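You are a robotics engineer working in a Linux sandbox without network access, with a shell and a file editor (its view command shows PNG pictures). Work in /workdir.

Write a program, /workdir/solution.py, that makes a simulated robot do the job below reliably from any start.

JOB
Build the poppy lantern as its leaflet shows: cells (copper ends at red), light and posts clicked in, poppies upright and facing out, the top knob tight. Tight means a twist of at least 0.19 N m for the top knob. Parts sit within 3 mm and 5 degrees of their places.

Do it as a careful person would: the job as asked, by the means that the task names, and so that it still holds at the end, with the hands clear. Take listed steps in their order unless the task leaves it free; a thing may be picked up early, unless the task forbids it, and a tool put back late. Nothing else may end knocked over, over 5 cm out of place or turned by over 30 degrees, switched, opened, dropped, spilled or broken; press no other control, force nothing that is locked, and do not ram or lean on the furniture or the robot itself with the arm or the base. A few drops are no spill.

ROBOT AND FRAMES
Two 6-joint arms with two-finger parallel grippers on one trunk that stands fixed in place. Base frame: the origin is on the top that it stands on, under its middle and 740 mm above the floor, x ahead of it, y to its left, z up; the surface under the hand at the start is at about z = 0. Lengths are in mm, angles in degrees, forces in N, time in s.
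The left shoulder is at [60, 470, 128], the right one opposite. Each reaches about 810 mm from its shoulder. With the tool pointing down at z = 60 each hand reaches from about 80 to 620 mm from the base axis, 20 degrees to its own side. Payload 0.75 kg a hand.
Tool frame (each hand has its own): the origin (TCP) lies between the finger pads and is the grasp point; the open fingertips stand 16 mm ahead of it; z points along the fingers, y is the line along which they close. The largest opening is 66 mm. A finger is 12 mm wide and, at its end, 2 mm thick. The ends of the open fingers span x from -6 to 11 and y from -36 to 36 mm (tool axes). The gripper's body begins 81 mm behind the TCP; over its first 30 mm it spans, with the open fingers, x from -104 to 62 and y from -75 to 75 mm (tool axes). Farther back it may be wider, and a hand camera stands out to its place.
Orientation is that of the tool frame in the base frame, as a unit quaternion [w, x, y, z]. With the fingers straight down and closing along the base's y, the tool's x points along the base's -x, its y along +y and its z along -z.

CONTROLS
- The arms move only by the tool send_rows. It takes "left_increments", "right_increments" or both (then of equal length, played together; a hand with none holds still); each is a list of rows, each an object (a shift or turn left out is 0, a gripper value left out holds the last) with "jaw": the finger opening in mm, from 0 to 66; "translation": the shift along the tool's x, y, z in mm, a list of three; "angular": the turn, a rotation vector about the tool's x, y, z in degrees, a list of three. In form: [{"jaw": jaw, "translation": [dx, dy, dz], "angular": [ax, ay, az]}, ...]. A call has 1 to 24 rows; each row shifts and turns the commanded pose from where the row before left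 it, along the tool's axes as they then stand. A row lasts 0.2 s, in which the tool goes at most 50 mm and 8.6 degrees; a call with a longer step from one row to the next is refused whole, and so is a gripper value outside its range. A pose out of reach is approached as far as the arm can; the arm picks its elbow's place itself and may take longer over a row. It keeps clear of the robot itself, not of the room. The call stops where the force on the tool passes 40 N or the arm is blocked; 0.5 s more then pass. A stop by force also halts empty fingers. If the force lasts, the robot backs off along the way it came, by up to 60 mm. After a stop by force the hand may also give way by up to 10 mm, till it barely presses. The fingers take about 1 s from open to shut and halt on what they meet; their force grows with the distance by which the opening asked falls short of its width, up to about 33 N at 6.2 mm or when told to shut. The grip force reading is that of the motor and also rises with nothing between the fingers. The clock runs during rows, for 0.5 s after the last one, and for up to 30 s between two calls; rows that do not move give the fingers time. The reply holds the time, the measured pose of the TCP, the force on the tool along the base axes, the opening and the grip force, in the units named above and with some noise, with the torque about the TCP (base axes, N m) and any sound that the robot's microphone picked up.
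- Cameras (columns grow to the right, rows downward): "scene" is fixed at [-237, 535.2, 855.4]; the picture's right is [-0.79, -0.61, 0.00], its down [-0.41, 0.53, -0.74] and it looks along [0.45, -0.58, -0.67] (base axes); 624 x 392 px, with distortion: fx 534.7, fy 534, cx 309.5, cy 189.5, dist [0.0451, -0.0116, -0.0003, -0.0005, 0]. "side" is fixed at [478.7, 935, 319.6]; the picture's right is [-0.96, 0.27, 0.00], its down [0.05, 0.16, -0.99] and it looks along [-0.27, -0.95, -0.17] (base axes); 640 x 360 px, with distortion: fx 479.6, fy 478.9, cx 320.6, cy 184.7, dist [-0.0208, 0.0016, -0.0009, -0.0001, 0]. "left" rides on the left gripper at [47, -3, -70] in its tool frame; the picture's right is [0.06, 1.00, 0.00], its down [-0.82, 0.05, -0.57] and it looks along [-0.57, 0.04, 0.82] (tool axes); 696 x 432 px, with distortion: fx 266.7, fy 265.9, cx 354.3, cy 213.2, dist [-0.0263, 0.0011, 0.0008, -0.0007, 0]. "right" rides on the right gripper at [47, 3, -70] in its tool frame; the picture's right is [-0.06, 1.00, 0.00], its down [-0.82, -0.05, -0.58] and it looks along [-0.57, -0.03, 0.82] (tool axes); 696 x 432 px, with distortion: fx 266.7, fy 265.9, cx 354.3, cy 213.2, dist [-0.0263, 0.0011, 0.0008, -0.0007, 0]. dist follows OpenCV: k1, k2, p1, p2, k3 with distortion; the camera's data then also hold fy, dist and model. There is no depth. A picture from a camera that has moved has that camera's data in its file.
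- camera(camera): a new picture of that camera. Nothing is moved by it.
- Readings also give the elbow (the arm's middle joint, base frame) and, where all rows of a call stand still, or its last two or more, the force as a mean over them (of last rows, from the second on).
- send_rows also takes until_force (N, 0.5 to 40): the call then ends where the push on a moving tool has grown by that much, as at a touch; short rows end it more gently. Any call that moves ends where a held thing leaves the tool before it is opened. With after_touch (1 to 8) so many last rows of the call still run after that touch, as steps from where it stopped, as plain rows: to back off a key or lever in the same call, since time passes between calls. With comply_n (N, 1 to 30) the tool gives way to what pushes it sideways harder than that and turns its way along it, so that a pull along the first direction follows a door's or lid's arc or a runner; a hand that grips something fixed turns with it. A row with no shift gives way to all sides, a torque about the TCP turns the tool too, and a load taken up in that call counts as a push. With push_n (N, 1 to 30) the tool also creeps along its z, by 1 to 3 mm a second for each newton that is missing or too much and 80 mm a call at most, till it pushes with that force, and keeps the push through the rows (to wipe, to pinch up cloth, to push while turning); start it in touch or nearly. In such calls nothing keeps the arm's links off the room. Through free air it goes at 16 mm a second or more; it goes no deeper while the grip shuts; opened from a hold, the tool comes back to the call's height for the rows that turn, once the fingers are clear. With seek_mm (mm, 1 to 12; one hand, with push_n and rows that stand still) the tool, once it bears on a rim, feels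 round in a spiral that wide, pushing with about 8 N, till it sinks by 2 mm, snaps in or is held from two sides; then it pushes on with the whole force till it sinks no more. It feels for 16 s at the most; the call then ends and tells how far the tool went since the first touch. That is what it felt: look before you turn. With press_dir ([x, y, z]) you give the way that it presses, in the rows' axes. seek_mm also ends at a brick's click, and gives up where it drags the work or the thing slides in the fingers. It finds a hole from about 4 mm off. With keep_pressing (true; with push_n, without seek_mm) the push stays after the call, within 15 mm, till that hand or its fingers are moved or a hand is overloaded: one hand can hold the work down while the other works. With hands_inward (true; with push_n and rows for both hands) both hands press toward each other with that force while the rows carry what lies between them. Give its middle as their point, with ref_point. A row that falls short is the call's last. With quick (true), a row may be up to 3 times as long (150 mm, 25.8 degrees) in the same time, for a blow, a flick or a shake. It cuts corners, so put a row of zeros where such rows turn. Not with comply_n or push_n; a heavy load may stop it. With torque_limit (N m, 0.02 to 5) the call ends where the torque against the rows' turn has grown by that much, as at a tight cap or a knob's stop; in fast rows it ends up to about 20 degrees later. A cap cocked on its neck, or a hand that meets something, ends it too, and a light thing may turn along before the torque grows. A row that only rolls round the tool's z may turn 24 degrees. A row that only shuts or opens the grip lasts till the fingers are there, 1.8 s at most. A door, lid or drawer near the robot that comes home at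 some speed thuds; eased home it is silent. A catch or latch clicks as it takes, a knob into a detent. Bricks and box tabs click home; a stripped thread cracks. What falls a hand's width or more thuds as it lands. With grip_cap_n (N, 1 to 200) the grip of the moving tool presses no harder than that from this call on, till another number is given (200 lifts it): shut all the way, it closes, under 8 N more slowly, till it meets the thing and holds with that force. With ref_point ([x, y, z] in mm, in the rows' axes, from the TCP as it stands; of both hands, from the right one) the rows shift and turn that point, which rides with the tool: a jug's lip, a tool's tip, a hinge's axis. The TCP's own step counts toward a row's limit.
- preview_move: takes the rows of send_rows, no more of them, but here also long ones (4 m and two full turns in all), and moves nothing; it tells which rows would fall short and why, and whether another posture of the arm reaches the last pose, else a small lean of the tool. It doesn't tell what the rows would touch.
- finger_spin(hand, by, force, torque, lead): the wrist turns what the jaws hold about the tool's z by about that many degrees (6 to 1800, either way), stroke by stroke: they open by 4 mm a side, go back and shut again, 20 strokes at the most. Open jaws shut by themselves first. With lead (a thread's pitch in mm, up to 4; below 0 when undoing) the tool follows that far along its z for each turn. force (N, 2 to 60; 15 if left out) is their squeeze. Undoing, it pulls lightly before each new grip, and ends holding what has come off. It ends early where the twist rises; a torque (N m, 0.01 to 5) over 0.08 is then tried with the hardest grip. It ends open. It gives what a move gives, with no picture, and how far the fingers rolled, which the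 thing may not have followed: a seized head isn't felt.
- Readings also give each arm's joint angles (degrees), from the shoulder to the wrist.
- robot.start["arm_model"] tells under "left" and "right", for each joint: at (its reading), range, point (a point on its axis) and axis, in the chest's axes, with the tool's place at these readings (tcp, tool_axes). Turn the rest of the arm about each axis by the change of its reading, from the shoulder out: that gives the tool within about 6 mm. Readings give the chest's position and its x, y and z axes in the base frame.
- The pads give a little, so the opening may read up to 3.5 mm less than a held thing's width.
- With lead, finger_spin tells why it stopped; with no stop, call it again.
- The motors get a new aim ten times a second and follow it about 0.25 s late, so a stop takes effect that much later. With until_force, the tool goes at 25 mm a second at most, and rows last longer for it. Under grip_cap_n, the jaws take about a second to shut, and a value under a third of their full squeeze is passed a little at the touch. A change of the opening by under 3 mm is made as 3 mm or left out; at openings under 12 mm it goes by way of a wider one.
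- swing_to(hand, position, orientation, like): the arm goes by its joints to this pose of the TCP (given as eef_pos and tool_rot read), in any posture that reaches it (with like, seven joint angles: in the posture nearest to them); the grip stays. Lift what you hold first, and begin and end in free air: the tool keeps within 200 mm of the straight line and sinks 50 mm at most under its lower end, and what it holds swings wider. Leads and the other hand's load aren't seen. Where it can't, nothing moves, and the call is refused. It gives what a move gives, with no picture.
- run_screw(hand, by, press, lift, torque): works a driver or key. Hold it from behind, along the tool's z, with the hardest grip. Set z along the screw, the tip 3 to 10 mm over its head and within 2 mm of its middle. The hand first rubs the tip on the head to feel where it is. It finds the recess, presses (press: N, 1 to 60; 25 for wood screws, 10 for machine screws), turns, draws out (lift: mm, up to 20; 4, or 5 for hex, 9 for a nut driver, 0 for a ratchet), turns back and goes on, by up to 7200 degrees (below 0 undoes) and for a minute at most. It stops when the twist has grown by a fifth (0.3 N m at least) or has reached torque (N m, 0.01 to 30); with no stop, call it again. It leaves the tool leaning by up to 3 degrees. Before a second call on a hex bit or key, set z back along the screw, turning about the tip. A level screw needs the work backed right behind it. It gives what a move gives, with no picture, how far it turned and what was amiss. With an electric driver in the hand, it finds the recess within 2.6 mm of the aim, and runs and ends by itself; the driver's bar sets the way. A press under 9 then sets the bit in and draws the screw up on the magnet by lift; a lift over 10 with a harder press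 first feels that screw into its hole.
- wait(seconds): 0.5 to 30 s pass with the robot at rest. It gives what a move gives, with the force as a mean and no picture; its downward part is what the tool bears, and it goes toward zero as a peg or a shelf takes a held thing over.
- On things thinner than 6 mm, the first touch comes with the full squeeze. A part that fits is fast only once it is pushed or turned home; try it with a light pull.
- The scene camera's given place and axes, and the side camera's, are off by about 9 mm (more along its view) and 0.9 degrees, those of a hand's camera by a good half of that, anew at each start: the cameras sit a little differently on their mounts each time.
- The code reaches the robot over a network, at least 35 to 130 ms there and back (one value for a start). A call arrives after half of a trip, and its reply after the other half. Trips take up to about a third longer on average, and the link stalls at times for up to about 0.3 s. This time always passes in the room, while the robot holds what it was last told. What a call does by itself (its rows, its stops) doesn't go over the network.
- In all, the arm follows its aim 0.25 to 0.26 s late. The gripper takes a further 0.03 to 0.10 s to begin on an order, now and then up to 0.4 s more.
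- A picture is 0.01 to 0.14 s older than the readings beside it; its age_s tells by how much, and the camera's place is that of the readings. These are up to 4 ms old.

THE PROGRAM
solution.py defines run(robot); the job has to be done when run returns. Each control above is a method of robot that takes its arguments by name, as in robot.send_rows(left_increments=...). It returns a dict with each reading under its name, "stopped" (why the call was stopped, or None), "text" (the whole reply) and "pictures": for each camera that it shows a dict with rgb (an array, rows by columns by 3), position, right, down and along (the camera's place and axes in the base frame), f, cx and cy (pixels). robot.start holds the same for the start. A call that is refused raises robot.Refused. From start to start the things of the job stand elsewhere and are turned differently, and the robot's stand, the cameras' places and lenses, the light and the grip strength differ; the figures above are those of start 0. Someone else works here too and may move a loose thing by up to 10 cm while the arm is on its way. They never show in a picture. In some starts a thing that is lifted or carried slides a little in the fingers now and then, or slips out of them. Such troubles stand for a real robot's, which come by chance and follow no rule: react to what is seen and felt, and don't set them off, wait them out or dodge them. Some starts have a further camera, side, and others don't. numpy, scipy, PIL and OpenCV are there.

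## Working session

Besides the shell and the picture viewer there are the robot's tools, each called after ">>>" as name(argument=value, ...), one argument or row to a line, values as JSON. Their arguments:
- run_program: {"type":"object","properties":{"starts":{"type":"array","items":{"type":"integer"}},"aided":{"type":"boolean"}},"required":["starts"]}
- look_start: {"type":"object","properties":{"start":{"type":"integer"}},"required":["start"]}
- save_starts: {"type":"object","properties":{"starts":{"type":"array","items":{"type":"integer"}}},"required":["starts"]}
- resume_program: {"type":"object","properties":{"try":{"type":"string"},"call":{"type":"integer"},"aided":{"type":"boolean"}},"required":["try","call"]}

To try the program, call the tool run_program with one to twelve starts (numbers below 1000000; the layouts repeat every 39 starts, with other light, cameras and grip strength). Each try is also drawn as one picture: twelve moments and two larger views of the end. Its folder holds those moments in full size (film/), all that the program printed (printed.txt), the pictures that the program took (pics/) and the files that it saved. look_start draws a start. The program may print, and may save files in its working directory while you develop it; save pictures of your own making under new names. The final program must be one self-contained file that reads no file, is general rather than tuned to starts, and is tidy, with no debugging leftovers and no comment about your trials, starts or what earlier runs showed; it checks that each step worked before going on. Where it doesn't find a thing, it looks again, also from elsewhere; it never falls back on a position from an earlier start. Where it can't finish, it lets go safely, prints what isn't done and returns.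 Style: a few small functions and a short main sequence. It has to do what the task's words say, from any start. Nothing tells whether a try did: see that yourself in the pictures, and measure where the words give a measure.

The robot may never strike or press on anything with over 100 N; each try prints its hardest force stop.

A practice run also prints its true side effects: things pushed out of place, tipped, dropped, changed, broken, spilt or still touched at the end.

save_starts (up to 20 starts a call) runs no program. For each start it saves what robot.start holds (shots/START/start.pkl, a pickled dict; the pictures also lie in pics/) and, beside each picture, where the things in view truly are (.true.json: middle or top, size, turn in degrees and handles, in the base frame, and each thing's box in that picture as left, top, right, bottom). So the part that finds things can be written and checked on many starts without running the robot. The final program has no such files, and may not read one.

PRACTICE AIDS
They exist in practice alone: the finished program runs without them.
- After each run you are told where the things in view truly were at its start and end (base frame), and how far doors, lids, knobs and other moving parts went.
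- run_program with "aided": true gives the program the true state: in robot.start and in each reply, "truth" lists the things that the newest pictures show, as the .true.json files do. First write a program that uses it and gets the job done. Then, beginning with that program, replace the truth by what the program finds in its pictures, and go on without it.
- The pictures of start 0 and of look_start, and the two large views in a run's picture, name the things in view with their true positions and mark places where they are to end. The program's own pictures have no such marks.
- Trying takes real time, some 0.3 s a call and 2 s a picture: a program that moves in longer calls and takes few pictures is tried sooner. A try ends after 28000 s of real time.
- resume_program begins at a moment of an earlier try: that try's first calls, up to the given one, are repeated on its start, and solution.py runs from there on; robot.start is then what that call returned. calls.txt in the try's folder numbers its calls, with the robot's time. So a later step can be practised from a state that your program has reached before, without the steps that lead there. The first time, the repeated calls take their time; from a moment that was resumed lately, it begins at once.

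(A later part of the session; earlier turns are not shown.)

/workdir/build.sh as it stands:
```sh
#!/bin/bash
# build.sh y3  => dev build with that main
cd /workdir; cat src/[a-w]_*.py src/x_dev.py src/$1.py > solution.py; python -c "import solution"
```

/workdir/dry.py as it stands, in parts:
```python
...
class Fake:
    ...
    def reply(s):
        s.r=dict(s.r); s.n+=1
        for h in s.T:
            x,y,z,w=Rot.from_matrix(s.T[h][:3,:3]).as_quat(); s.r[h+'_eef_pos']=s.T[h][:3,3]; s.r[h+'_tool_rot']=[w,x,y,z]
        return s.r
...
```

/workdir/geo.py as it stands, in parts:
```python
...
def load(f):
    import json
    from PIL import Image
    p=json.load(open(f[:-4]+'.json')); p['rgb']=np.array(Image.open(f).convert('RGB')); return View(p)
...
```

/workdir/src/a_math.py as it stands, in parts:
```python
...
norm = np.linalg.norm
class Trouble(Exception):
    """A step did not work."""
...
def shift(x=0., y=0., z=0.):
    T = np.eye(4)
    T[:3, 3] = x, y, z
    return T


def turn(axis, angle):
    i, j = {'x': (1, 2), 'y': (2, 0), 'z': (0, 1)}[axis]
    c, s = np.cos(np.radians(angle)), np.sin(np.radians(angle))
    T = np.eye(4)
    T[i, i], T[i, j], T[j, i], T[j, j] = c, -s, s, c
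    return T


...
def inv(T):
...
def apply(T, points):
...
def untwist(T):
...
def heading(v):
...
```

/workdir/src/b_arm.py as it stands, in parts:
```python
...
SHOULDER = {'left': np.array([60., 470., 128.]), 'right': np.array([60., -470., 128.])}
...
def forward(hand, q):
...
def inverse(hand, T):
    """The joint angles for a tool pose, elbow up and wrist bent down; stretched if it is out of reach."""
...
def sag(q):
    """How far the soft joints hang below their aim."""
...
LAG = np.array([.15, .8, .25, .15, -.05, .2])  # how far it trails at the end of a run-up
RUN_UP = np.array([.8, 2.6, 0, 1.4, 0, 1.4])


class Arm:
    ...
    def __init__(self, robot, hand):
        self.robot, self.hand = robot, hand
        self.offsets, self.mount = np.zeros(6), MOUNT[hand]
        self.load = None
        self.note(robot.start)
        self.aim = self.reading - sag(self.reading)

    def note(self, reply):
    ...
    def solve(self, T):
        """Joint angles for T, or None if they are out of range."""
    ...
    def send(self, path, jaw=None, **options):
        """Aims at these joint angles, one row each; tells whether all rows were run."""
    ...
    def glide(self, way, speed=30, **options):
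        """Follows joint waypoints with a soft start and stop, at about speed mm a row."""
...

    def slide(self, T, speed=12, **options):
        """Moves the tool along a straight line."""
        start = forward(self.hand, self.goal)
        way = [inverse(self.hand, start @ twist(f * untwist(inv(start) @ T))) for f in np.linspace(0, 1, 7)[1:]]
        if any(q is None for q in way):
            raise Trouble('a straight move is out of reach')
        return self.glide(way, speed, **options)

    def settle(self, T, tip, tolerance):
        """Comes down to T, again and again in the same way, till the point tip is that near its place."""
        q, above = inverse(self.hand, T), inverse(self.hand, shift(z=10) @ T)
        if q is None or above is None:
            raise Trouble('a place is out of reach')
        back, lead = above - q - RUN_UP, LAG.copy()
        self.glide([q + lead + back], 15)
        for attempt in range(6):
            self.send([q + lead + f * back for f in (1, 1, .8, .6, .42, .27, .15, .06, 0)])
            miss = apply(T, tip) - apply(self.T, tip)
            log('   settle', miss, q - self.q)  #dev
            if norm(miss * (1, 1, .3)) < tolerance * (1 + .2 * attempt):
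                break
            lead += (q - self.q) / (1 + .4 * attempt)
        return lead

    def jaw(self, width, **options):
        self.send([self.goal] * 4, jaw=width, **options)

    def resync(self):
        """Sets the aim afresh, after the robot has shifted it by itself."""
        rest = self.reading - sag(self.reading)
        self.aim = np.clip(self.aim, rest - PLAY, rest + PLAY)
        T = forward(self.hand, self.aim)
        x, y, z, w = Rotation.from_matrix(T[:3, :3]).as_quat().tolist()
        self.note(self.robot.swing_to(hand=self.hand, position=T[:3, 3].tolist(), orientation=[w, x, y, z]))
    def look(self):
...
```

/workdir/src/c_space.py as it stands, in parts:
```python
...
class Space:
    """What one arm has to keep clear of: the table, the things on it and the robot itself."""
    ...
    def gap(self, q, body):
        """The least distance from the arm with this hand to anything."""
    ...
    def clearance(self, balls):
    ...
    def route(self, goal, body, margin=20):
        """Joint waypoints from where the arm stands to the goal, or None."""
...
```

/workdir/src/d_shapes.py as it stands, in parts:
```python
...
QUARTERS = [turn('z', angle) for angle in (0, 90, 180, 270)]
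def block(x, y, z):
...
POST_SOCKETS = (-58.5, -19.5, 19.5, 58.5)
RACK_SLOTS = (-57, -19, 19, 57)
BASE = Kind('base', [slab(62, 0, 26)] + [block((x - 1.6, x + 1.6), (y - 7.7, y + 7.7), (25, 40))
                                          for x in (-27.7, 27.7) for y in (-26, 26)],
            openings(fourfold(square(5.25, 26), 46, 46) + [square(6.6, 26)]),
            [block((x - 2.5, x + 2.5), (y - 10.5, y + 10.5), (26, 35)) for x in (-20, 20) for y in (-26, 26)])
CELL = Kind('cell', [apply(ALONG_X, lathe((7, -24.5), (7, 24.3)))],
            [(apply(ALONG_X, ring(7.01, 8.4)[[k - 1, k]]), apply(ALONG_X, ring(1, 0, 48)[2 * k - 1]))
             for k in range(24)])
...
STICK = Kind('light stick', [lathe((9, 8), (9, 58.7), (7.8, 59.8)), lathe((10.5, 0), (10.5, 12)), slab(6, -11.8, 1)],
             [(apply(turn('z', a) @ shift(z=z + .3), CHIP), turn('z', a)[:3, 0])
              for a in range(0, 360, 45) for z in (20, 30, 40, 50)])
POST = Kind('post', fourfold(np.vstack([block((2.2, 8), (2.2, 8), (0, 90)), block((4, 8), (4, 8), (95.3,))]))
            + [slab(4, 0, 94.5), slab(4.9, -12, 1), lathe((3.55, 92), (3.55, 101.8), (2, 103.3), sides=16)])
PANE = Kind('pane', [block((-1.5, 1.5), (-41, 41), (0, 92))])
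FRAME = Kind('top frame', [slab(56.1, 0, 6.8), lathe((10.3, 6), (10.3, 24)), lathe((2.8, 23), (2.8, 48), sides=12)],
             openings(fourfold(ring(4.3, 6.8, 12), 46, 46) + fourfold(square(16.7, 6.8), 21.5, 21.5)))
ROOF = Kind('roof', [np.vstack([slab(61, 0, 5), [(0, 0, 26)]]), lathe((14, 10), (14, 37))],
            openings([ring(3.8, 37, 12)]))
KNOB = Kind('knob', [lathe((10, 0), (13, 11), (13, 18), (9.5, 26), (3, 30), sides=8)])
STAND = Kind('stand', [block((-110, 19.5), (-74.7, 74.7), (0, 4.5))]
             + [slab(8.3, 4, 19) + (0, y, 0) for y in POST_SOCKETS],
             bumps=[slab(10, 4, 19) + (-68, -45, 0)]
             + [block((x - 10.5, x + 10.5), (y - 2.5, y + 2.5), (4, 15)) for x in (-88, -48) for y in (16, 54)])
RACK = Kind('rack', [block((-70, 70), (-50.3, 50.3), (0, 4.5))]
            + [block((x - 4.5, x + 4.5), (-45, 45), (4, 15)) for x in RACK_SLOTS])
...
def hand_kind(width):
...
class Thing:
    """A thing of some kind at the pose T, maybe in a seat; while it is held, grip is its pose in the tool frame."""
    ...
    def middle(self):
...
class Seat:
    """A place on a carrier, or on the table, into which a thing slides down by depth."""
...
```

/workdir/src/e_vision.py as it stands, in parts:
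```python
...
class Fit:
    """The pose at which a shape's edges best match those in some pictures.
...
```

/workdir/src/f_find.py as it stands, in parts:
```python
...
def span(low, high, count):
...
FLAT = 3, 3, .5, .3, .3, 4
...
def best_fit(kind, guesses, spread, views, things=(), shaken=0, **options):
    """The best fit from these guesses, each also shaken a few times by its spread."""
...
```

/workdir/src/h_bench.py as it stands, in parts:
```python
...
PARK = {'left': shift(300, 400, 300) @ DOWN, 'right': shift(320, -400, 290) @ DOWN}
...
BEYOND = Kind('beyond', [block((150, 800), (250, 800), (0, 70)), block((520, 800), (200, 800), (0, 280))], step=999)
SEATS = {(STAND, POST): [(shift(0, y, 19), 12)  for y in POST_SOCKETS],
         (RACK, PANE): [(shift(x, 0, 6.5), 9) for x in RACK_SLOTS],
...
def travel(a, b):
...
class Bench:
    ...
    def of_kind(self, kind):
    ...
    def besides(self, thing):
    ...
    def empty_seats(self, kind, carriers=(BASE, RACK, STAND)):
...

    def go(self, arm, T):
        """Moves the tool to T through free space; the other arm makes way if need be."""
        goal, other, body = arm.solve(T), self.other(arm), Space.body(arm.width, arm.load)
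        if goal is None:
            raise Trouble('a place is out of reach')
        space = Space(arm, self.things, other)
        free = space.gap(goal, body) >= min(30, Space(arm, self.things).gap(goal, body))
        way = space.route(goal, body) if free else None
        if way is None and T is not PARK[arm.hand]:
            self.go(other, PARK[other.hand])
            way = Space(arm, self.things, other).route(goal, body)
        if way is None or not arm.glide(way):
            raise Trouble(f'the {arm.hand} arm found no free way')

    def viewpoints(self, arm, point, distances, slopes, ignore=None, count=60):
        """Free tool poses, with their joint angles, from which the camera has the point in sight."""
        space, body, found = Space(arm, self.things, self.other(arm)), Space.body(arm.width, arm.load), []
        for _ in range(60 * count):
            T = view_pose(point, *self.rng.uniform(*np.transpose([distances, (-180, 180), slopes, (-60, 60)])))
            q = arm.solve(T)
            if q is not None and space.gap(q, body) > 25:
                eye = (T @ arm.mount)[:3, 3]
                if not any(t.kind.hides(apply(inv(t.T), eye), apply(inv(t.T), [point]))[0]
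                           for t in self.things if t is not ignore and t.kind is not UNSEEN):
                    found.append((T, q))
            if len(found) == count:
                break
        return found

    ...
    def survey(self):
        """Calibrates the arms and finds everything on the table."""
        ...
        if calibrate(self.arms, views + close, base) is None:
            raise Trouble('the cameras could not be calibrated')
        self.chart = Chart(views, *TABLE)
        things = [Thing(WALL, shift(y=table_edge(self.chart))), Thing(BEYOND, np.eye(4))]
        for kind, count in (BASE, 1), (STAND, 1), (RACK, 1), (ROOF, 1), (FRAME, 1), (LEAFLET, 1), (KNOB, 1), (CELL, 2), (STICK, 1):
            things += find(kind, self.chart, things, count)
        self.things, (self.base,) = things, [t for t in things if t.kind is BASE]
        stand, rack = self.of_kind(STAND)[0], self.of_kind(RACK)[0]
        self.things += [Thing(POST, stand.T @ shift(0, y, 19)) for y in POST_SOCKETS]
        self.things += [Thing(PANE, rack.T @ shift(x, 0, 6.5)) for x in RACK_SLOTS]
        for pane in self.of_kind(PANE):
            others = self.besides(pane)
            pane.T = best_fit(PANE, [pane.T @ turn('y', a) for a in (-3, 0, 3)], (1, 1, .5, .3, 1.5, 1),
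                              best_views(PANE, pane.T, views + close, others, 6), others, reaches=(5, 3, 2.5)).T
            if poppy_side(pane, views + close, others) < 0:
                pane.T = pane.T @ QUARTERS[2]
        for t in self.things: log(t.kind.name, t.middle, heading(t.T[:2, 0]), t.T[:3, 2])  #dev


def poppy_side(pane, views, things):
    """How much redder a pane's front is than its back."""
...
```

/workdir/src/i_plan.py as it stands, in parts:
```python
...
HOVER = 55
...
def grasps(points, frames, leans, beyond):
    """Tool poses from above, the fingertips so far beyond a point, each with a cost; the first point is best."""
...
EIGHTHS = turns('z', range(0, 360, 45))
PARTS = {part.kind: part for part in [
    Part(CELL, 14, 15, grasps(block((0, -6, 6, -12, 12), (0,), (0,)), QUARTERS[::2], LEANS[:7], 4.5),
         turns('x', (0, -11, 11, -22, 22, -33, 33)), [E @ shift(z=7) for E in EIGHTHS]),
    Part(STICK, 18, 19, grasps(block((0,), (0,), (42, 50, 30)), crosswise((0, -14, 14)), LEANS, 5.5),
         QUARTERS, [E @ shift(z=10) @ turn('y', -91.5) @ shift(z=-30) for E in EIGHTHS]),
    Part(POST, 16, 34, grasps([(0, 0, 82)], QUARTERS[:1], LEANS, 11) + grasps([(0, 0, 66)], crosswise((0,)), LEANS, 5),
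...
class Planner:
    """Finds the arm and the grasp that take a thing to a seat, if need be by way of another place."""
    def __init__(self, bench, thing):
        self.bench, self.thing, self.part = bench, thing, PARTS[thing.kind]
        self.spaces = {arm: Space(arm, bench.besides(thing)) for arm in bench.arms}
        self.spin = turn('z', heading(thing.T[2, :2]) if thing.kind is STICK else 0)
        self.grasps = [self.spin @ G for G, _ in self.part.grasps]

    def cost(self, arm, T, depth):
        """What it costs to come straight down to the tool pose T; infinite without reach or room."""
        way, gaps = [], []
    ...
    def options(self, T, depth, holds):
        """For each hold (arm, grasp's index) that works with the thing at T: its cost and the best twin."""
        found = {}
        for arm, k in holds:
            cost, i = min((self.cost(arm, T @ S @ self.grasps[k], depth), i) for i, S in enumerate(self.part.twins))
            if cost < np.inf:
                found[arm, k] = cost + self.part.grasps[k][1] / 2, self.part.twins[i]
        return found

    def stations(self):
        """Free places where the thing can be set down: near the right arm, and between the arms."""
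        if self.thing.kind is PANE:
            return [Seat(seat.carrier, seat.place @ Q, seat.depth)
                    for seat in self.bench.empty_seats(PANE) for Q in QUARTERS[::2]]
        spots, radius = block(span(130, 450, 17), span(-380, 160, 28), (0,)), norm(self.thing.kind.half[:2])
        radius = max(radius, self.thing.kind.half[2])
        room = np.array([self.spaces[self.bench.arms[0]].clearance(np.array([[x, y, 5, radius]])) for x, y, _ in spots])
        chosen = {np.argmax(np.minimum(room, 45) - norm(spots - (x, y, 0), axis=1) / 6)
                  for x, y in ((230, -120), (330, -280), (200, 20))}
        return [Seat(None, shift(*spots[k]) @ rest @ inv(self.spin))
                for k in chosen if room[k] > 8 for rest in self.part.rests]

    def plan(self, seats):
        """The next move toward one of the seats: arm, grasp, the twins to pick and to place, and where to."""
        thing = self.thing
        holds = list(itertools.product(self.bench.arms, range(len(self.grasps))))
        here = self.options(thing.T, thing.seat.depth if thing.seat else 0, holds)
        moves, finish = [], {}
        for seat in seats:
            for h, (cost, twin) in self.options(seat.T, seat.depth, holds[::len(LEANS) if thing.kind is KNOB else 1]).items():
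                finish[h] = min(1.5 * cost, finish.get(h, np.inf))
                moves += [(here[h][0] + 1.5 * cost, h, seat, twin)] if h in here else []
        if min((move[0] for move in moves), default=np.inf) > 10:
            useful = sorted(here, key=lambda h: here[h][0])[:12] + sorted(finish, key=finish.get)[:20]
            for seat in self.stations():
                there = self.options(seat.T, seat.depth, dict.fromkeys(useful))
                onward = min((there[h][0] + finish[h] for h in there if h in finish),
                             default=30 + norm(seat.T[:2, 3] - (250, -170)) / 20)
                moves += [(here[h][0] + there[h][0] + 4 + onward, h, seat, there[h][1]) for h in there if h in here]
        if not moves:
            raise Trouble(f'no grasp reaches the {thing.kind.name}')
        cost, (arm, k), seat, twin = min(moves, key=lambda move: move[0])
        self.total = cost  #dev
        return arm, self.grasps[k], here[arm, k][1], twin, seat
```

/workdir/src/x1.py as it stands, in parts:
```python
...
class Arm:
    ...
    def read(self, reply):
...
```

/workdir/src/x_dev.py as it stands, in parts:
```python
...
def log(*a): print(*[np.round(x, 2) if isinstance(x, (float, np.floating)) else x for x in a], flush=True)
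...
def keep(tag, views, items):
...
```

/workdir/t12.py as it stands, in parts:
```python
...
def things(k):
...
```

```bash
cd /workdir && python - <<'E'
p='/workdir/src/b_arm.py'; s=open(p).read()
old=s[s.index("    def slide("):s.index("    def jaw(")]
new='''    def settle(self, T, tip, tolerance):
        """Comes down to T, again and again in the same way, till the point tip is that near its place."""
        q = inverse(self.hand, T)
        back, self.lead = inverse(self.hand, shift(z=10) @ T) - q - RUN_UP, LAG.copy()
        self.glide([q + self.lead + back], 15)
        for attempt in range(12):
            if not self.send([q + self.lead + f * back for f in (1, 1, .8, .6, .42, .27, .15, .06, 0)]):
                raise Trouble(f'the {self.hand} arm was stopped')
            miss = apply(T, tip) - apply(self.T, tip)
            log('   settle', miss, q - self.q)  #dev
            if norm(miss * (1, 1, .3)) < tolerance * (1 + .12 * attempt):
                break
            self.lead += (q - self.q) / (1.5 + attempt)

    def height(self, T):
        return self.T[2, 3] - T[2, 3]

    def plumb(self, T, height, speed=6, **options):
        """Goes straight down or up to that height over T, leading the joints by their friction."""
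        start = forward(self.hand, self.goal - self.lead)[2, 3] - T[2, 3]
        way = np.array([inverse(self.hand, shift(z=z) @ T) for z in np.linspace(start, height, 7)])
        rising = FRICTION * np.clip(way[-1] - way[0], -1, 1) if height > max(start, 5) else 0
        return self.glide(way[1:] + self.lead + rising, speed, **options)

'''
s=s.replace(old,new)
s=s.replace("RUN_UP = np.array([.8, 2.6, 0, 1.4, 0, 1.4])","RUN_UP = np.array([.8, 2.6, 0, 1.4, 0, 1.4])\nFRICTION = np.array([0, 1.3, .5, 0, .4, 0])    # how much more it trails once it has turned back")
s=s.replace("        self.load = None\n","        self.load, self.lead = None, LAG\n")
open(p,'w').write(s)

p='/workdir/src/i_plan.py'; s=open(p).read()
old=s[s.index("    def plan("):]
new='''    def plan(self, seats):
        """The next move toward one of the seats: the arm, its grasp, where to, and the twin to put there."""
        thing = self.thing
        holds = list(itertools.product(self.bench.arms, range(len(self.grasps))))
        if thing.grip is None:
            here = self.options(thing.T, thing.seat.depth if thing.seat else 0, holds)
        else:
            here = {(arm, len(self.grasps)): (0, np.eye(4)) for arm in self.bench.arms if arm.load is thing}
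            self.grasps.append(inv(thing.grip))
        moves = [(here[h][0] + 1.5 * cost, h, seat, twin)
                 for seat in seats for h, (cost, twin) in self.endings(seat, here).items()]
        if min((move[0] for move in moves), default=np.inf) > (10 if thing.grip is None else 14):
            finish = {}
            for seat in seats:
                for h, (cost, _) in self.endings(seat, holds).items():
                    finish[h] = min(1.5 * cost, finish.get(h, np.inf))
            useful = sorted(here, key=lambda h: here[h][0])[:12] + sorted(finish, key=finish.get)[:20]
            for seat in self.stations():
                there = self.options(seat.T, seat.depth, dict.fromkeys(useful))
                onward = min((there[h][0] + finish[h] for h in there if h in finish),
                             default=30 + norm(seat.T[:2, 3] - (250, -170)) / 20)
                moves += [(here[h][0] + there[h][0] + 4 + onward, h, seat, there[h][1]) for h in there if h in here]
        if not moves:
            raise Trouble(f'no grasp takes the {thing.kind.name} on')
        cost, (arm, k), seat, twin = min(moves, key=lambda move: move[0])
        self.total = cost  #dev
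        return arm, here[arm, k][1] @ self.grasps[k], seat, twin

    def endings(self, seat, holds):
        """The options at a final seat; the knob has to be held along its axis to be turned."""
        upright = [h for h in holds if self.thing.kind is not KNOB or self.grasps[h[1]][2, 2] < -.99]
        return self.options(seat.T, seat.depth, upright)


'''
s=s.replace(old,new)
s=s.replace("""            if cost < np.inf:
                found[arm, k] = cost + self.part.grasps[k][1] / 2, self.part.twins[i]""","""            if cost < np.inf:
                found[arm, k] = cost + self.extras[k] / 2, self.part.twins[i]""")
s=s.replace("""self.part.grasps]

    def cost""","""self.part.grasps]
        self.extras = [extra for _, extra in self.part.grasps] + [0]

    def cost""")
old=s[s.index("        if self.thing.kind is PANE:\n"):s.index("    def plan(")]
new='''        kind, space = self.thing.kind, self.spaces[self.bench.arms[0]]
        seats = self.bench.empty_seats(kind, (BASE, RACK) if kind is PANE else (STAND,))
        if kind is PANE:
            return seats + [Seat(seat.carrier, seat.place @ QUARTERS[2], seat.depth) for seat in seats]
        spots, radius = block(span(130, 450, 17), span(-380, 160, 28), (0,)), max(norm(kind.half[:2]), kind.half[2])
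        room = np.array([space.clearance(np.array([[x, y, 5, radius]])) for x, y, _ in spots])
        chosen = {np.argmax(np.minimum(room, 45) - norm(spots - (x, y, 0), axis=1) / 6)
                  for x, y in ((230, -120), (330, -280), (200, 20))}
        return seats + [Seat(None, shift(*spots[k]) @ rest @ inv(self.spin))
                        for k in chosen if room[k] > 8 for rest in self.part.rests]

'''
s=s.replace(old,new)
s=s.replace("""heading(thing.T[2, :2]) if thing.kind is STICK else 0)""","""heading(thing.T[2, :2]) if thing.kind is STICK else 0)""")
open(p,'w').write(s)

p='/workdir/src/h_bench.py'; s=open(p).read()
s=s.replace("""        self.things += [Thing(POST, stand.T @ shift(0, y, 19)) for y in POST_SOCKETS]
        self.things += [Thing(PANE, rack.T @ shift(x, 0, 6.5)) for x in RACK_SLOTS]
""","""        self.things += [Thing(kind, seat.T, seat) for kind in (POST, PANE) for seat in self.empty_seats(kind, (STAND, RACK))]
""")
s=s.replace("""            if poppy_side(pane, views + close, others) < 0:
                pane.T = pane.T @ QUARTERS[2]
""","""        if sum(poppy_side(pane, views + close, self.besides(pane)) for pane in self.of_kind(PANE)) < 0:
            for pane in self.of_kind(PANE):
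                pane.T = pane.T @ QUARTERS[2]
""")
s=s.replace("(shift(0, y, 19), 12)  for","(shift(0, y, 19), 12) for")
open(p,'w').write(s)
E
cat > src/j_build.py <<'E'
# ---------------------------------------------------------------- handling

FINGERTIP = 3, 0, 10
SPREADS = {BASE: FLAT, STAND: FLAT, RACK: FLAT, FRAME: FLAT, ROOF: FLAT, KNOB: (3, 3, .5, .3, .3, 10),
           CELL: (3, 3, 2, .01, 4, 4), STICK: (3, 3, 3, 4, 4, 12), POST: (1.5, 1.5, .7, .8, .8, 3),
           PANE: (1, 1, .5, .4, 1.5, 1)}


def state(arm, ref):  #dev
    r = arm.reply; h = arm.hand  #dev
    return untwist(arm.T @ inv(ref))[3:], arm.T[:3, 3] - ref[:3, 3], 'F', np.array(r[h + '_wrist_force']), 'w', arm.width, r[h + '_gripper_force']  #dev


def ground(thing):
    """Puts a cell or the stick that seems to be sunk in the table level onto it."""
    rest = {CELL: 7, STICK: 9.7}.get(thing.kind)
    if rest and thing.middle[2] < rest + 1.5:
        thing.T = shift(z=rest - .5 - thing.middle[2]) @ thing.T


class Builder(Bench):
    """Takes parts to their seats."""

    def blockers(self, thing):
        hands = [Thing(hand_kind(round(arm.width)), arm.T) for arm in self.arms]
        loads = [Thing(arm.load.kind, arm.T @ arm.load.grip) for arm in self.arms if arm.load not in (None, thing)]
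        return self.besides(thing) + hands + loads

    def move(self, thing, T):
        for rider in self.things:
            if rider.seat and rider.seat.carrier is thing:
                rider.T = T @ inv(thing.T) @ rider.T
        thing.T = T

    def locate(self, thing, views, scale=1., needed=True):
        """Corrects a thing's pose by these pictures."""
        spread = scale * np.array(SPREADS[thing.kind])
        fit = best_fit(thing.kind, [thing.T], spread, views, self.blockers(thing), shaken=6)
        log('  locate', thing.kind.name, fit.score, fit.seen, untwist(inv(thing.T) @ fit.T))  #dev
        if fit.score > .5 and fit.seen > 20:
            self.move(thing, fit.T)
            ground(thing)
        elif needed:
            raise Trouble(f'the {thing.kind.name} is not where it was')

    def pick(self, arm, thing, G):
        part, depth = PARTS[thing.kind], thing.seat.depth if thing.seat else 0
        spin = (lambda: turn('z', heading(thing.T[2, :2]))) if thing.kind is STICK else (lambda: np.eye(4))
        G = inv(spin()) @ G
        arm.jaw(part.opening)
        self.go(arm, shift(z=HOVER) @ thing.T @ spin() @ G)
        views = [arm.look()]
        if thing.seat and thing.seat.carrier:
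            self.locate(thing.seat.carrier, views, needed=False)
        self.locate(thing, views)
        arm.settle(shift(z=part.dip) @ thing.T @ spin() @ G, FINGERTIP, .8)
        views.append(arm.look())
        self.locate(thing, views, .5)
        keep('pick', views, [thing])  #dev
        T = thing.T @ spin() @ G
        arm.plumb(T, 0, 5)
        log('  down', *state(arm, T))  #dev
        arm.jaw(0)
        arm.send([arm.goal] * 2)
        log('  shut', *state(arm, T))  #dev
        self.things.remove(thing)
        arm.load, thing.grip, thing.seat = thing, inv(arm.T) @ thing.T, None
        arm.plumb(T, depth + 30)
        log('  up', *state(arm, shift(z=depth + 30) @ T), inverse(arm.hand, shift(z=depth + 30) @ T) - arm.q, inverse(arm.hand, shift(z=depth + 30) @ T) - inverse(arm.hand, T))  #dev
        self.check_grip(arm, [arm.look()], 1)

    def check_grip(self, arm, views, scale):
        """Finds how the load sits in the hand; the last picture is that hand's own."""
        thing, tool = arm.load, views[-1].tool
        spread = scale * np.array([2, 2, 2, .01 if thing.kind is CELL else 2.5, 2.5, 8 if thing.kind is STICK else 2.5])
        guesses = [tool @ thing.grip @ E for E in EIGHTHS[:2 if thing.kind is STICK else 1]]
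        fit = best_fit(thing.kind, guesses, spread, views, self.blockers(thing), shaken=4, slack=.15)
        log('  grip', fit.score, fit.seen, untwist(inv(tool @ thing.grip) @ fit.T), np.sqrt(np.diag(np.linalg.inv(fit.sure))))  #dev
        thing.T, thing.grip = fit.T, inv(arm.T) @ fit.T
        keep('grip', views, [thing])  #dev

    def watch(self, arm, point):
        """A picture of a point from the side, by the other arm, if that gets near enough."""
        other = self.other(arm)
        choice = self.viewpoints(other, point, (200, 330), (50, 78), count=30)
        for T, _ in sorted(choice, key=lambda c: travel(c[1], other.q) + .5 * norm(c[0][:3, 3] - point))[:3]:
            if self.go(other, T, yields=False):
                return [other.look()]
        return []

    def sight(self, arm, seat):
        """Measures the seat's carrier and the load in the same pictures."""
        carrier = seat.carrier
        views = self.watch(arm, apply(seat.T, (0, 0, seat.depth + 10))) + [arm.look()]
        self.locate(carrier, views)
        for view in views:
            fit = Fit(carrier.kind, carrier.T, (.7, .7, .7, .25, .25, .25), [view], self.blockers(carrier), (4, 2.5), .01)
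            log('  anchor', view.arm.hand, fit.score, fit.seen, untwist(inv(carrier.T) @ fit.T))  #dev
            if fit.score > .5:
                view.T, view.tool = carrier.T @ inv(fit.T) @ view.T, carrier.T @ inv(fit.T) @ view.tool
        self.check_grip(arm, views, .7)

    def place(self, arm, seat, twin):
        thing, part = arm.load, PARTS[arm.load.kind]
        self.go(arm, shift(z=seat.depth + 25) @ seat.T @ twin @ inv(thing.grip))
        if seat.carrier:
            self.sight(arm, seat)
        T = seat.T @ twin @ inv(thing.grip)
        self.insert(arm, seat, T)
        arm.jaw(part.opening)
        log('  open', *state(arm, T))  #dev
        arm.load, thing.grip, thing.T, thing.seat = None, None, seat.T, seat
        self.things.append(thing)
        arm.plumb(T, HOVER, 8)
        views = [self.other(arm).look(), arm.look()]
        fit = best_fit(thing.kind, [seat.T], (2, 2, 3, 3, 3, 3), views, self.blockers(thing), shaken=6)
        log('  placed', fit.score, fit.seen, untwist(inv(seat.T) @ fit.T))  #dev
        keep('placed', views, [Thing(thing.kind, fit.T), self.base])  #dev

    def bring(self, thing, seats):
        while thing.seat not in seats:
            arm, G, seat, _ = Planner(self, thing).plan(seats)
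            log('PICK', thing.kind.name, arm.hand, 'lean', np.degrees(np.arccos(-(thing.T @ G)[2, 2])), seat in seats, 'call', self.robot.n)  #dev
            self.pick(arm, thing, G)
            _, _, seat, twin = Planner(self, thing).plan(seats)
            log('PLACE lean', np.degrees(np.arccos(-(seat.T @ twin @ inv(thing.grip))[2, 2])), seat in seats, 'call', self.robot.n)  #dev
            self.place(arm, seat, twin)


E
python - <<'E'
p='/workdir/src/h_bench.py'; s=open(p).read()
old=s[s.index("    def go(self"):s.index("    def viewpoints(")]
new='''    def go(self, arm, T, yields=True):
        """Moves the tool to T through free space; the other arm makes way if need be and if it yields."""
        goal, other, body = arm.solve(T), self.other(arm), Space.body(arm.width, arm.load)
        if goal is None:
            raise Trouble('a place is out of reach')
        space = Space(arm, self.things, other)
        free = space.gap(goal, body) >= min(60 if yields else 25, Space(arm, self.things).gap(goal, body))
        way = space.route(goal, body) if free else None
        if way is None and not yields:
            return False
        if way is None:
            self.go(other, PARK[other.hand], yields=False)
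            way = Space(arm, self.things, other).route(goal, body)
        if way is None or not arm.glide(way):
            raise Trouble(f'the {arm.hand} arm did not get through')
        return True

'''
open(p,'w').write(s.replace(old,new))
E
cat > src/y4.py <<'E'
OFFS = iter([(0, 0), (1.5, 0), (0, 2.5), (-2, -2)])
def insert(self, arm, seat, T):
    thing = arm.load; kind = thing.kind; d = seat.depth; h = arm.hand
    if kind is POST and seat.carrier is self.base: T = shift(*next(OFFS)) @ T
    tip = apply(thing.grip, (0, 0, -12 if kind in (POST, STICK) else 0))
    arm.settle(shift(z=d + 3) @ T, tip, .45 if d else 1.5)
    if not seat.carrier:
        arm.plumb(T, -2, 3); log('  set', *state(arm, T)); return
    click = kind in (CELL, STICK, POST); z = d + 3; sought = False
    while z > (-14 if click else -25 if kind in (ROOF, KNOB) else -6):
        z -= 3 if z < 15 or z > d - 9 else 10
        arm.plumb(T, z, 4); log('  z', z, *state(arm, T))
        if arm.reply.get('heard') == 'snap': break
        if arm.height(T) - z > 4.5 and (arm.height(T) > 3.5 or not click):
            if sought or arm.height(T) < 3.5 or kind is KNOB: break
            sought = True
            keep('blocked', [self.other(arm).look(), arm.look()], [Thing(kind, arm.T @ thing.grip), self.base])
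            arm.plumb(T, arm.height(T) - 1.5, 4)
            arm.send([arm.goal] * 2, push_n=20 if click else 8, seek_mm=4, press_dir=(-arm.T[2, :3]).round(4).tolist())
            log('  seek', *state(arm, T), arm.reply['text'][:600])
            arm.aim = arm.reading - sag(arm.reading); arm.lead = np.zeros(6)
            arm.send([arm.goal] * 2); log('  after', *state(arm, T))
            if arm.height(T) < 3.5: break
            z = arm.height(T); T = shift(z=-z) @ arm.T
    keep('pushed', [self.other(arm).look(), arm.look()], [Thing(kind, arm.T @ thing.grip), self.base])
    if kind is KNOB:
        arm.plumb(T, arm.height(T) - 2, 4)
        for _ in range(3):
            arm.note(self.robot.finger_spin(hand=h, by=1440, force=20, torque=.3, lead=1.0)); log('  spin', *state(arm, T), arm.reply['text'][:700])
            if 'twist' in arm.reply['text'][:300] or arm.reply['stopped']: break
        arm.aim = arm.reading - sag(arm.reading)
    elif not sought: arm.plumb(T, arm.height(T), 4); log('  eased', *state(arm, T))
    self.sought = sought
Builder.insert = insert
def main(robot):
    B = Builder(robot); B.survey(); log('calls', robot.n); B.sought = False
    for t in B.things: ground(t)
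    for kind in CELL, STICK, POST, PANE, FRAME, ROOF, KNOB:
        for t in sorted(B.of_kind(kind), key=lambda t: norm(t.T[:3, 3] - SHOULDER['right'])):
            B.bring(t, B.empty_seats(kind, (BASE,)))
            if B.sought:
                for arm in B.arms: arm.resync()
    for arm in B.arms: B.go(arm, PARK[arm.hand])
E
./build.sh y4 && cat dry.py | head -60
```

```text
# kinematic dry run of solution.py
import pickle,sys,numpy as np,time
import solution as S
from geo import *
from t12 import things
class Fake:
    Refused=Exception
    def __init__(s,k): s.start=pickle.load(open(f'shots/{k}/start.pkl','rb')); s.start['truth']=things(k); s.r=dict(s.start); s.T={h:tool(s.r,h) for h in('left','right')}; s.n=0;s.p=0;s.rows=0
    def reply(s):
        s.r=dict(s.r); s.n+=1
        for h in s.T:
            x,y,z,w=Rot.from_matrix(s.T[h][:3,:3]).as_quat(); s.r[h+'_eef_pos']=s.T[h][:3,3]; s.r[h+'_tool_rot']=[w,x,y,z]
        return s.r
    def send_rows(s,**k):
        for h in s.T:
            for row in k.get(h+'_increments',[]):
                assert np.linalg.norm(row['translation'])<50 and np.linalg.norm(row['angular'])<8.6,row
                s.T[h]=s.T[h]@twist(np.r_[row['translation'],row['angular']]); s.rows+=1
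        return s.reply()
    def swing_to(s,**k): return s.reply()
    def wait(s,**k): return s.reply()
    def camera(s,**k): s.p+=1; return s.start
for k in map(int,sys.argv[1:]):
    t=time.time(); f=Fake(k); S.run(f); print(k,f.n,f.p,f.rows,round(time.time()-t,1))
```

>>> run_program(
  starts=[3,13],
  aided=true,
)

```text
start 3: the program ran to its end; ended at 692 s after 384 calls; force stops 0; side effects: none; picture: runs/017_start3/film.png
truly, at the start (base frame, mm): lantern base middle [190.0, -141.0, 21.0], turned 101.0 degrees; poppy pane middle [216.0, 54.0, 52.0], turned -105.0 degrees; poppy pane middle [251.0, 44.0, 52.0], turned -105.0 degrees; poppy pane middle [290.0, 33.0, 52.0], turned -105.0 degrees; poppy pane middle [325.0, 23.0, 52.0], turned -105.0 degrees; top frame middle [391.0, -300.0, 24.0], turned -86.0 degrees; lantern roof middle [346.0, -133.0, 19.0], turned -86.0 degrees; lantern cell middle [58.0, -264.0, 7.0], turned -33.0 degrees; lantern cell middle [243.0, -282.0, 17.0], turned -93.0 degrees; light stick middle [433.0, -436.0, 10.0], turned 36.0 degrees; grooved post middle [292.0, -261.0, 65.0], turned -93.0 degrees; grooved post middle [290.0, -300.0, 65.0], turned -93.0 degrees; grooved post middle [287.0, -339.0, 65.0], turned -93.0 degrees; grooved post middle [285.0, -378.0, 65.0], turned -93.0 degrees; top knob middle [430.0, -33.0, 15.0], turned -107.0 degrees; spacer sleeve middle [360.0, 406.0, 26.0], turned 90.0 degrees
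truly, at the end (base frame, mm): lantern base middle [190.0, -141.0, 21.0], turned 101.0 degrees; poppy pane middle [146.0, -149.0, 74.0], turned -79.0 degrees; poppy pane middle [251.0, 43.0, 52.0], turned -105.0 degrees; poppy pane middle [290.0, 33.0, 52.0], turned -105.0 degrees; poppy pane middle [325.0, 23.0, 52.0], turned -105.0 degrees; top frame middle [391.0, -300.0, 24.0], turned -86.0 degrees; lantern roof middle [346.0, -133.0, 19.0], turned -86.0 degrees; lantern cell middle [165.0, -146.0, 37.0], turned 101.0 degrees; lantern cell middle [216.0, -136.0, 37.0], turned 101.0 degrees; light stick middle [190.0, -140.0, 52.0], turned -168.0 degrees; grooved post middle [275.0, -239.0, 30.0], turned 176.0 degrees; grooved post middle [227.0, -87.0, 73.0], turned 11.0 degrees; grooved post middle [154.0, -195.0, 73.0], turned 11.0 degrees; grooved post middle [136.0, -105.0, 73.0], turned 11.0 degrees; top knob middle [430.0, -33.0, 15.0], turned -107.0 degrees; panel rack middle [271.0, 38.0, 10.0], turned -105.0 degrees
2 -0.    0.    0.37]
  z 103 [-0.31 -0.02  0.37] [  0.24   0.38 103.6 ] F [-1.1  1.5  4.7] w 2.0 33.6
  z 100 [-0.31 -0.02  0.38] [  0.04   0.46 100.4 ] F [0.8 0.7 4.7] w 2.0 32.8
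  z 97 [-0.47 -0.03  0.31] [-0.07 -0.16 96.61] F [1.3 1.5 6. ] w 2.0 33.0
  z 94 [-0.31 -0.02  0.32] [ 0.02  0.42 94.1 ] F [-0.2  2.1  4.7] w 2.0 33.2
  z 84 [-0.31 -0.02  0.1 ] [-0.2   0.36 83.49] F [1.5 2.4 4.5] w 2.0 32.9
  z 74 [-0.06 -0.07 -0.04] [-0.63  0.01 74.5 ] F [1.2 2.  5.4] w 2.0 32.7
  z 64 [-0.06 -0.07 -0.1 ] [-0.26  0.04 64.39] F [0.3 0.5 5.5] w 2.0 33.0
  z 54 [-0.06 -0.06 -0.07] [-0.1  -0.01 54.38] F [0.3 2.3 5.4] w 2.0 32.8
  z 44 [-0.15  0.02 -0.05] [-0.33  0.02 44.06] F [0.  0.9 5.7] w 2.0 32.9
  z 34 [-0.22 -0.07 -0.09] [ 0.22  0.26 33.25] F [0.  0.4 5.8] w 2.0 33.4
  z 24 [-0.21 -0.06 -0.07] [-0.12  0.01 23.94] F [ 0.6 -0.4  5.7] w 2.0 32.8
  z 14 [-0.21 -0.05 -0.04] [ 0.04 -0.04 14.33] F [0.5 0.6 5.4] w 2.0 32.9
  z 11 [-0.05 -0.03 -0.03] [-0.08 -0.16 11.02] F [1.  0.9 4.5] w 2.0 33.3
  z 8 [-0.05 -0.03 -0.03] [-0.29 -0.28  7.82] F [-0.4  0.7  5. ] w 2.0 32.7
  z 5 [-0.05 -0.03 -0.02] [-0.21  0.1   4.61] F [-0.1  0.1  5.5] w 2.0 32.6
  z 2 [-0.05 -0.02 -0.01] [-0.12 -0.11  2.51] F [-0.7  1.4  7.1] w 2.0 32.6
  z -1 [ 0.2  -0.08 -0.01] [ 0.17 -0.01  2.41] F [ 0.4  2.5 16.2] w 2.0 33.3
  z -4 [ 0.29 -0.15 -0.01] [0.17 0.09 2.41] F [ 0.3  0.2 20.2] w 2.0 33.3
  eased [ 0.29 -0.15 -0.01] [ 0.07 -0.01  2.52] F [-0.9 -4.9  3.4] w 2.0 32.9
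  open [-0.05 -0.02 -0.01] [-0.13 -0.52  1.21] F [-1.  -1.5  1.5] w 17.0 0.1
  placed 0.72 213.9 [ 0.05  2.48  1.23 -0.53 -0.22 -0.1 ]
PICK pane right lean 2.1 True call 377
  locate rack 0.53 373.07 [-0.65  0.47 -0.22 -0.23 -0.26  0.33]
  locate pane 0.57 106.03 [-2.96 -0.3  -0.39 -0.15  2.01 -0.05]
   settle [-0.13 -0.15 -0.84] [ 0.07  0.06  0.06 -0.17 -0.01 -0.15]
  locate pane 0.48 206.32 [-0.28 -0.03  0.01 -0.    0.16  0.07]
Traceback (most recent call last):
  File "solution.py", line 1255, in run
    try: main(spy)
         ~~~~^^^^^
  File "solution.py", line 1297, in main
    B.bring(t, B.empty_seats(kind, (BASE,)))
    ~~~~~~~^^^^^^^^^^^^^^^^^^^^^^^^^^^^^^^^^
  File "solution.py", line 1232, in bring
    self.pick(arm, thing, G)
    ~~~~~~~~~^^^^^^^^^^^^^^^
  File "solution.py", line 1166, in pick
    self.locate(thing, views, .5)
    ~~~~~~~~~~~^^^^^^^^^^^^^^^^^^
  File "solution.py", line 1152, in locate
    raise Trouble(f'the {thing.kind.name} is not where it was')
<run_path>.Trouble: the pane is not where it was

start 13: the program ran to its end; ended at 691 s after 374 calls; force stops 0; side effects: lt panel2 on the floor; picture: runs/017_start13/film.png
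truly, at the start (base frame, mm): lantern base middle [156.0, -38.0, 21.0], turned 52.0 degrees; poppy pane middle [215.0, 172.0, 52.0], turned -107.0 degrees; poppy pane middle [250.0, 161.0, 52.0], turned -107.0 degrees; poppy pane middle [289.0, 149.0, 52.0], turned -107.0 degrees; poppy pane middle [323.0, 139.0, 52.0], turned -107.0 degrees; top frame middle [431.0, -280.0, 24.0], turned -103.0 degrees; lantern roof middle [442.0, -72.0, 19.0], turned -101.0 degrees; lantern cell middle [193.0, -231.0, 10.0], turned 166.0 degrees; lantern cell middle [274.0, -222.0, 17.0], turned -91.0 degrees; light stick middle [311.0, -147.0, 10.0], turned -168.0 degrees; grooved post middle [322.0, -199.0, 65.0], turned -91.0 degrees; grooved post middle [322.0, -238.0, 65.0], turned -91.0 degrees; grooved post middle [321.0, -277.0, 65.0], turned -91.0 degrees; grooved post middle [321.0, -316.0, 65.0], turned -91.0 degrees; top knob middle [331.0, 43.0, 15.0], turned -52.0 degrees; panel rack middle [269.0, 155.0, 10.0], turned -107.0 degrees
truly, at the end (base frame, mm): lantern base middle [155.0, -38.0, 21.0], turned 52.0 degrees; poppy pane middle [218.0, 172.0, 52.0], turned -107.0 degrees; poppy pane middle [-164.0, -194.0, -738.0], turned -174.0 degrees; poppy pane middle [290.0, 150.0, 52.0], turned -107.0 degrees; poppy pane middle [325.0, 139.0, 52.0], turned -107.0 degrees; top frame middle [431.0, -280.0, 24.0], turned -103.0 degrees; lantern roof middle [442.0, -72.0, 19.0], turned -101.0 degrees; lantern cell middle [176.0, -54.0, 37.0], turned 52.0 degrees; lantern cell middle [135.0, -22.0, 37.0], turned 52.0 degrees; light stick middle [156.0, -38.0, 52.0], turned -38.0 degrees; grooved post middle [117.0, -13.0, 62.0], turned -128.0 degrees; grooved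 post middle [150.0, 28.0, 74.0], turned -128.0 degrees; grooved post middle [163.0, -102.0, 73.0], turned -38.0 degrees; grooved post middle [220.0, -30.0, 73.0], turned -38.0 degrees; top knob middle [331.0, 43.0, 15.0], turned -52.0 degrees; panel rack middle [273.0, 155.0, 10.0], turned -107.0 degrees
 [ 0.9 -8.5  5.4] w 2.1 33.0
  z 84 [ 0.77 -0.08 -0.26] [ 0.23 -0.62 78.62] F [  1.1 -12.8   5.6] w 2.1 33.0
  z 74 [ 0.67 -0.13 -0.21] [ 0.99 -0.92 69.31] F [  1.3 -13.4   6.1] w 2.1 32.5
  z 64 [ 0.06 -0.18 -0.17] [ 1.37 -1.47 66.71] F [ 1.1 -9.8 12.8] w 2.1 32.6
  z 54 [-1.14 -0.14 -0.73] [-3.63 -4.42 61.68] F [  0.1 -14.9  16.1] w 2.1 32.8
   CALL 360 send_rows stopped in row 2 (left hand): it sank and bears again, or is held from two sides; the commanded pose is now the measured one {'the left tool went since the first touch': [-11.8, -6.4, -12.3], 'stopped in row 2 (left hand)': 'it sank and bears again, or is held from two sides; the commanded pose is now the measured one'}
  seek [ 4.51 -3.03 -2.6 ] [-13.42  -8.89  49.51] F [-1.8 -2.1  2.2] w 2.3 32.7 time_s: 670.0
left_eef_pos: [94.7, -22.2, 170.3]
left_tool_rot: [-0.005, 0.901, 0.433, 0.0]
left_wrist_force: [-1.8, -2.1, 2.2]
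left_mean force: [-1.69, -3.13, 11.02]
left_torque: [0.07, -0.17, -0.07]
left_width: 2.3
left_gripper_force: 32.7
left_joint angles: [85.9, 28.5, 0.0, 60.2, 0.2, 92.0, -42.9]
left_elbow: [74.2, 275.0, 362.8]
right_eef_pos: [217.6, -111.3, 198.9]
right_tool_rot: [-0.414, -0.065, 0.805, 0.42]
right_wrist_force: [-1.0, -0.9, 0.9]
right_mean force: [-1.02, -0.94, 0.79]
right_torque: [-0.01, -0.09, -0.1]
right_width: 27.1
right_gripper_force: 0.1
right_joint angles: [37.8,
  after [ 4.51 -3.03 -2.74] [-13.82  -9.21  50.4 ] F [ -0.5 -11.1   5.3] w 2.1 32.3
  z 40.4 [-1.03 -0.23 -0.21] [-0.87 -1.39 48.57] F [ -0.4 -15.   14. ] w 2.1 32.6
   CALL 365 send_rows None {'heard': 'thud, thud, thud'}
  open [ 4.06 -2.87 -2.15] [-10.77  -9.07  45.8 ] F [-0.5 -0.3  2.6] w 17.0 0.0
  placed 0.37 180.81 [ 3.83 -0.18  0.05 -2.32 -2.61  0.73]
PICK pane left lean 2.92 True call 370
  locate rack 0.55 351.23 [-4.89 -0.14 -1.04 -0.1   0.1  -0.08]
  locate pane 0.42 80.49 [-0.51 -0.02 -0.05  0.12  0.47  0.09]
Traceback (most recent call last):
  File "solution.py", line 1255, in run
    try: main(spy)
         ~~~~^^^^^
  File "solution.py", line 1297, in main
    B.bring(t, B.empty_seats(kind, (BASE,)))
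    ~~~~~~~^^^^^^^^^^^^^^^^^^^^^^^^^^^^^^^^^
  File "solution.py", line 1232, in bring
    self.pick(arm, thing, G)
    ~~~~~~~~~^^^^^^^^^^^^^^^
  File "solution.py", line 1163, in pick
    self.locate(thing, views)
    ~~~~~~~~~~~^^^^^^^^^^^^^^
  File "solution.py", line 1152, in locate
    raise Trouble(f'the {thing.kind.name} is not where it was')
<run_path>.Trouble: the pane is not where it was
```

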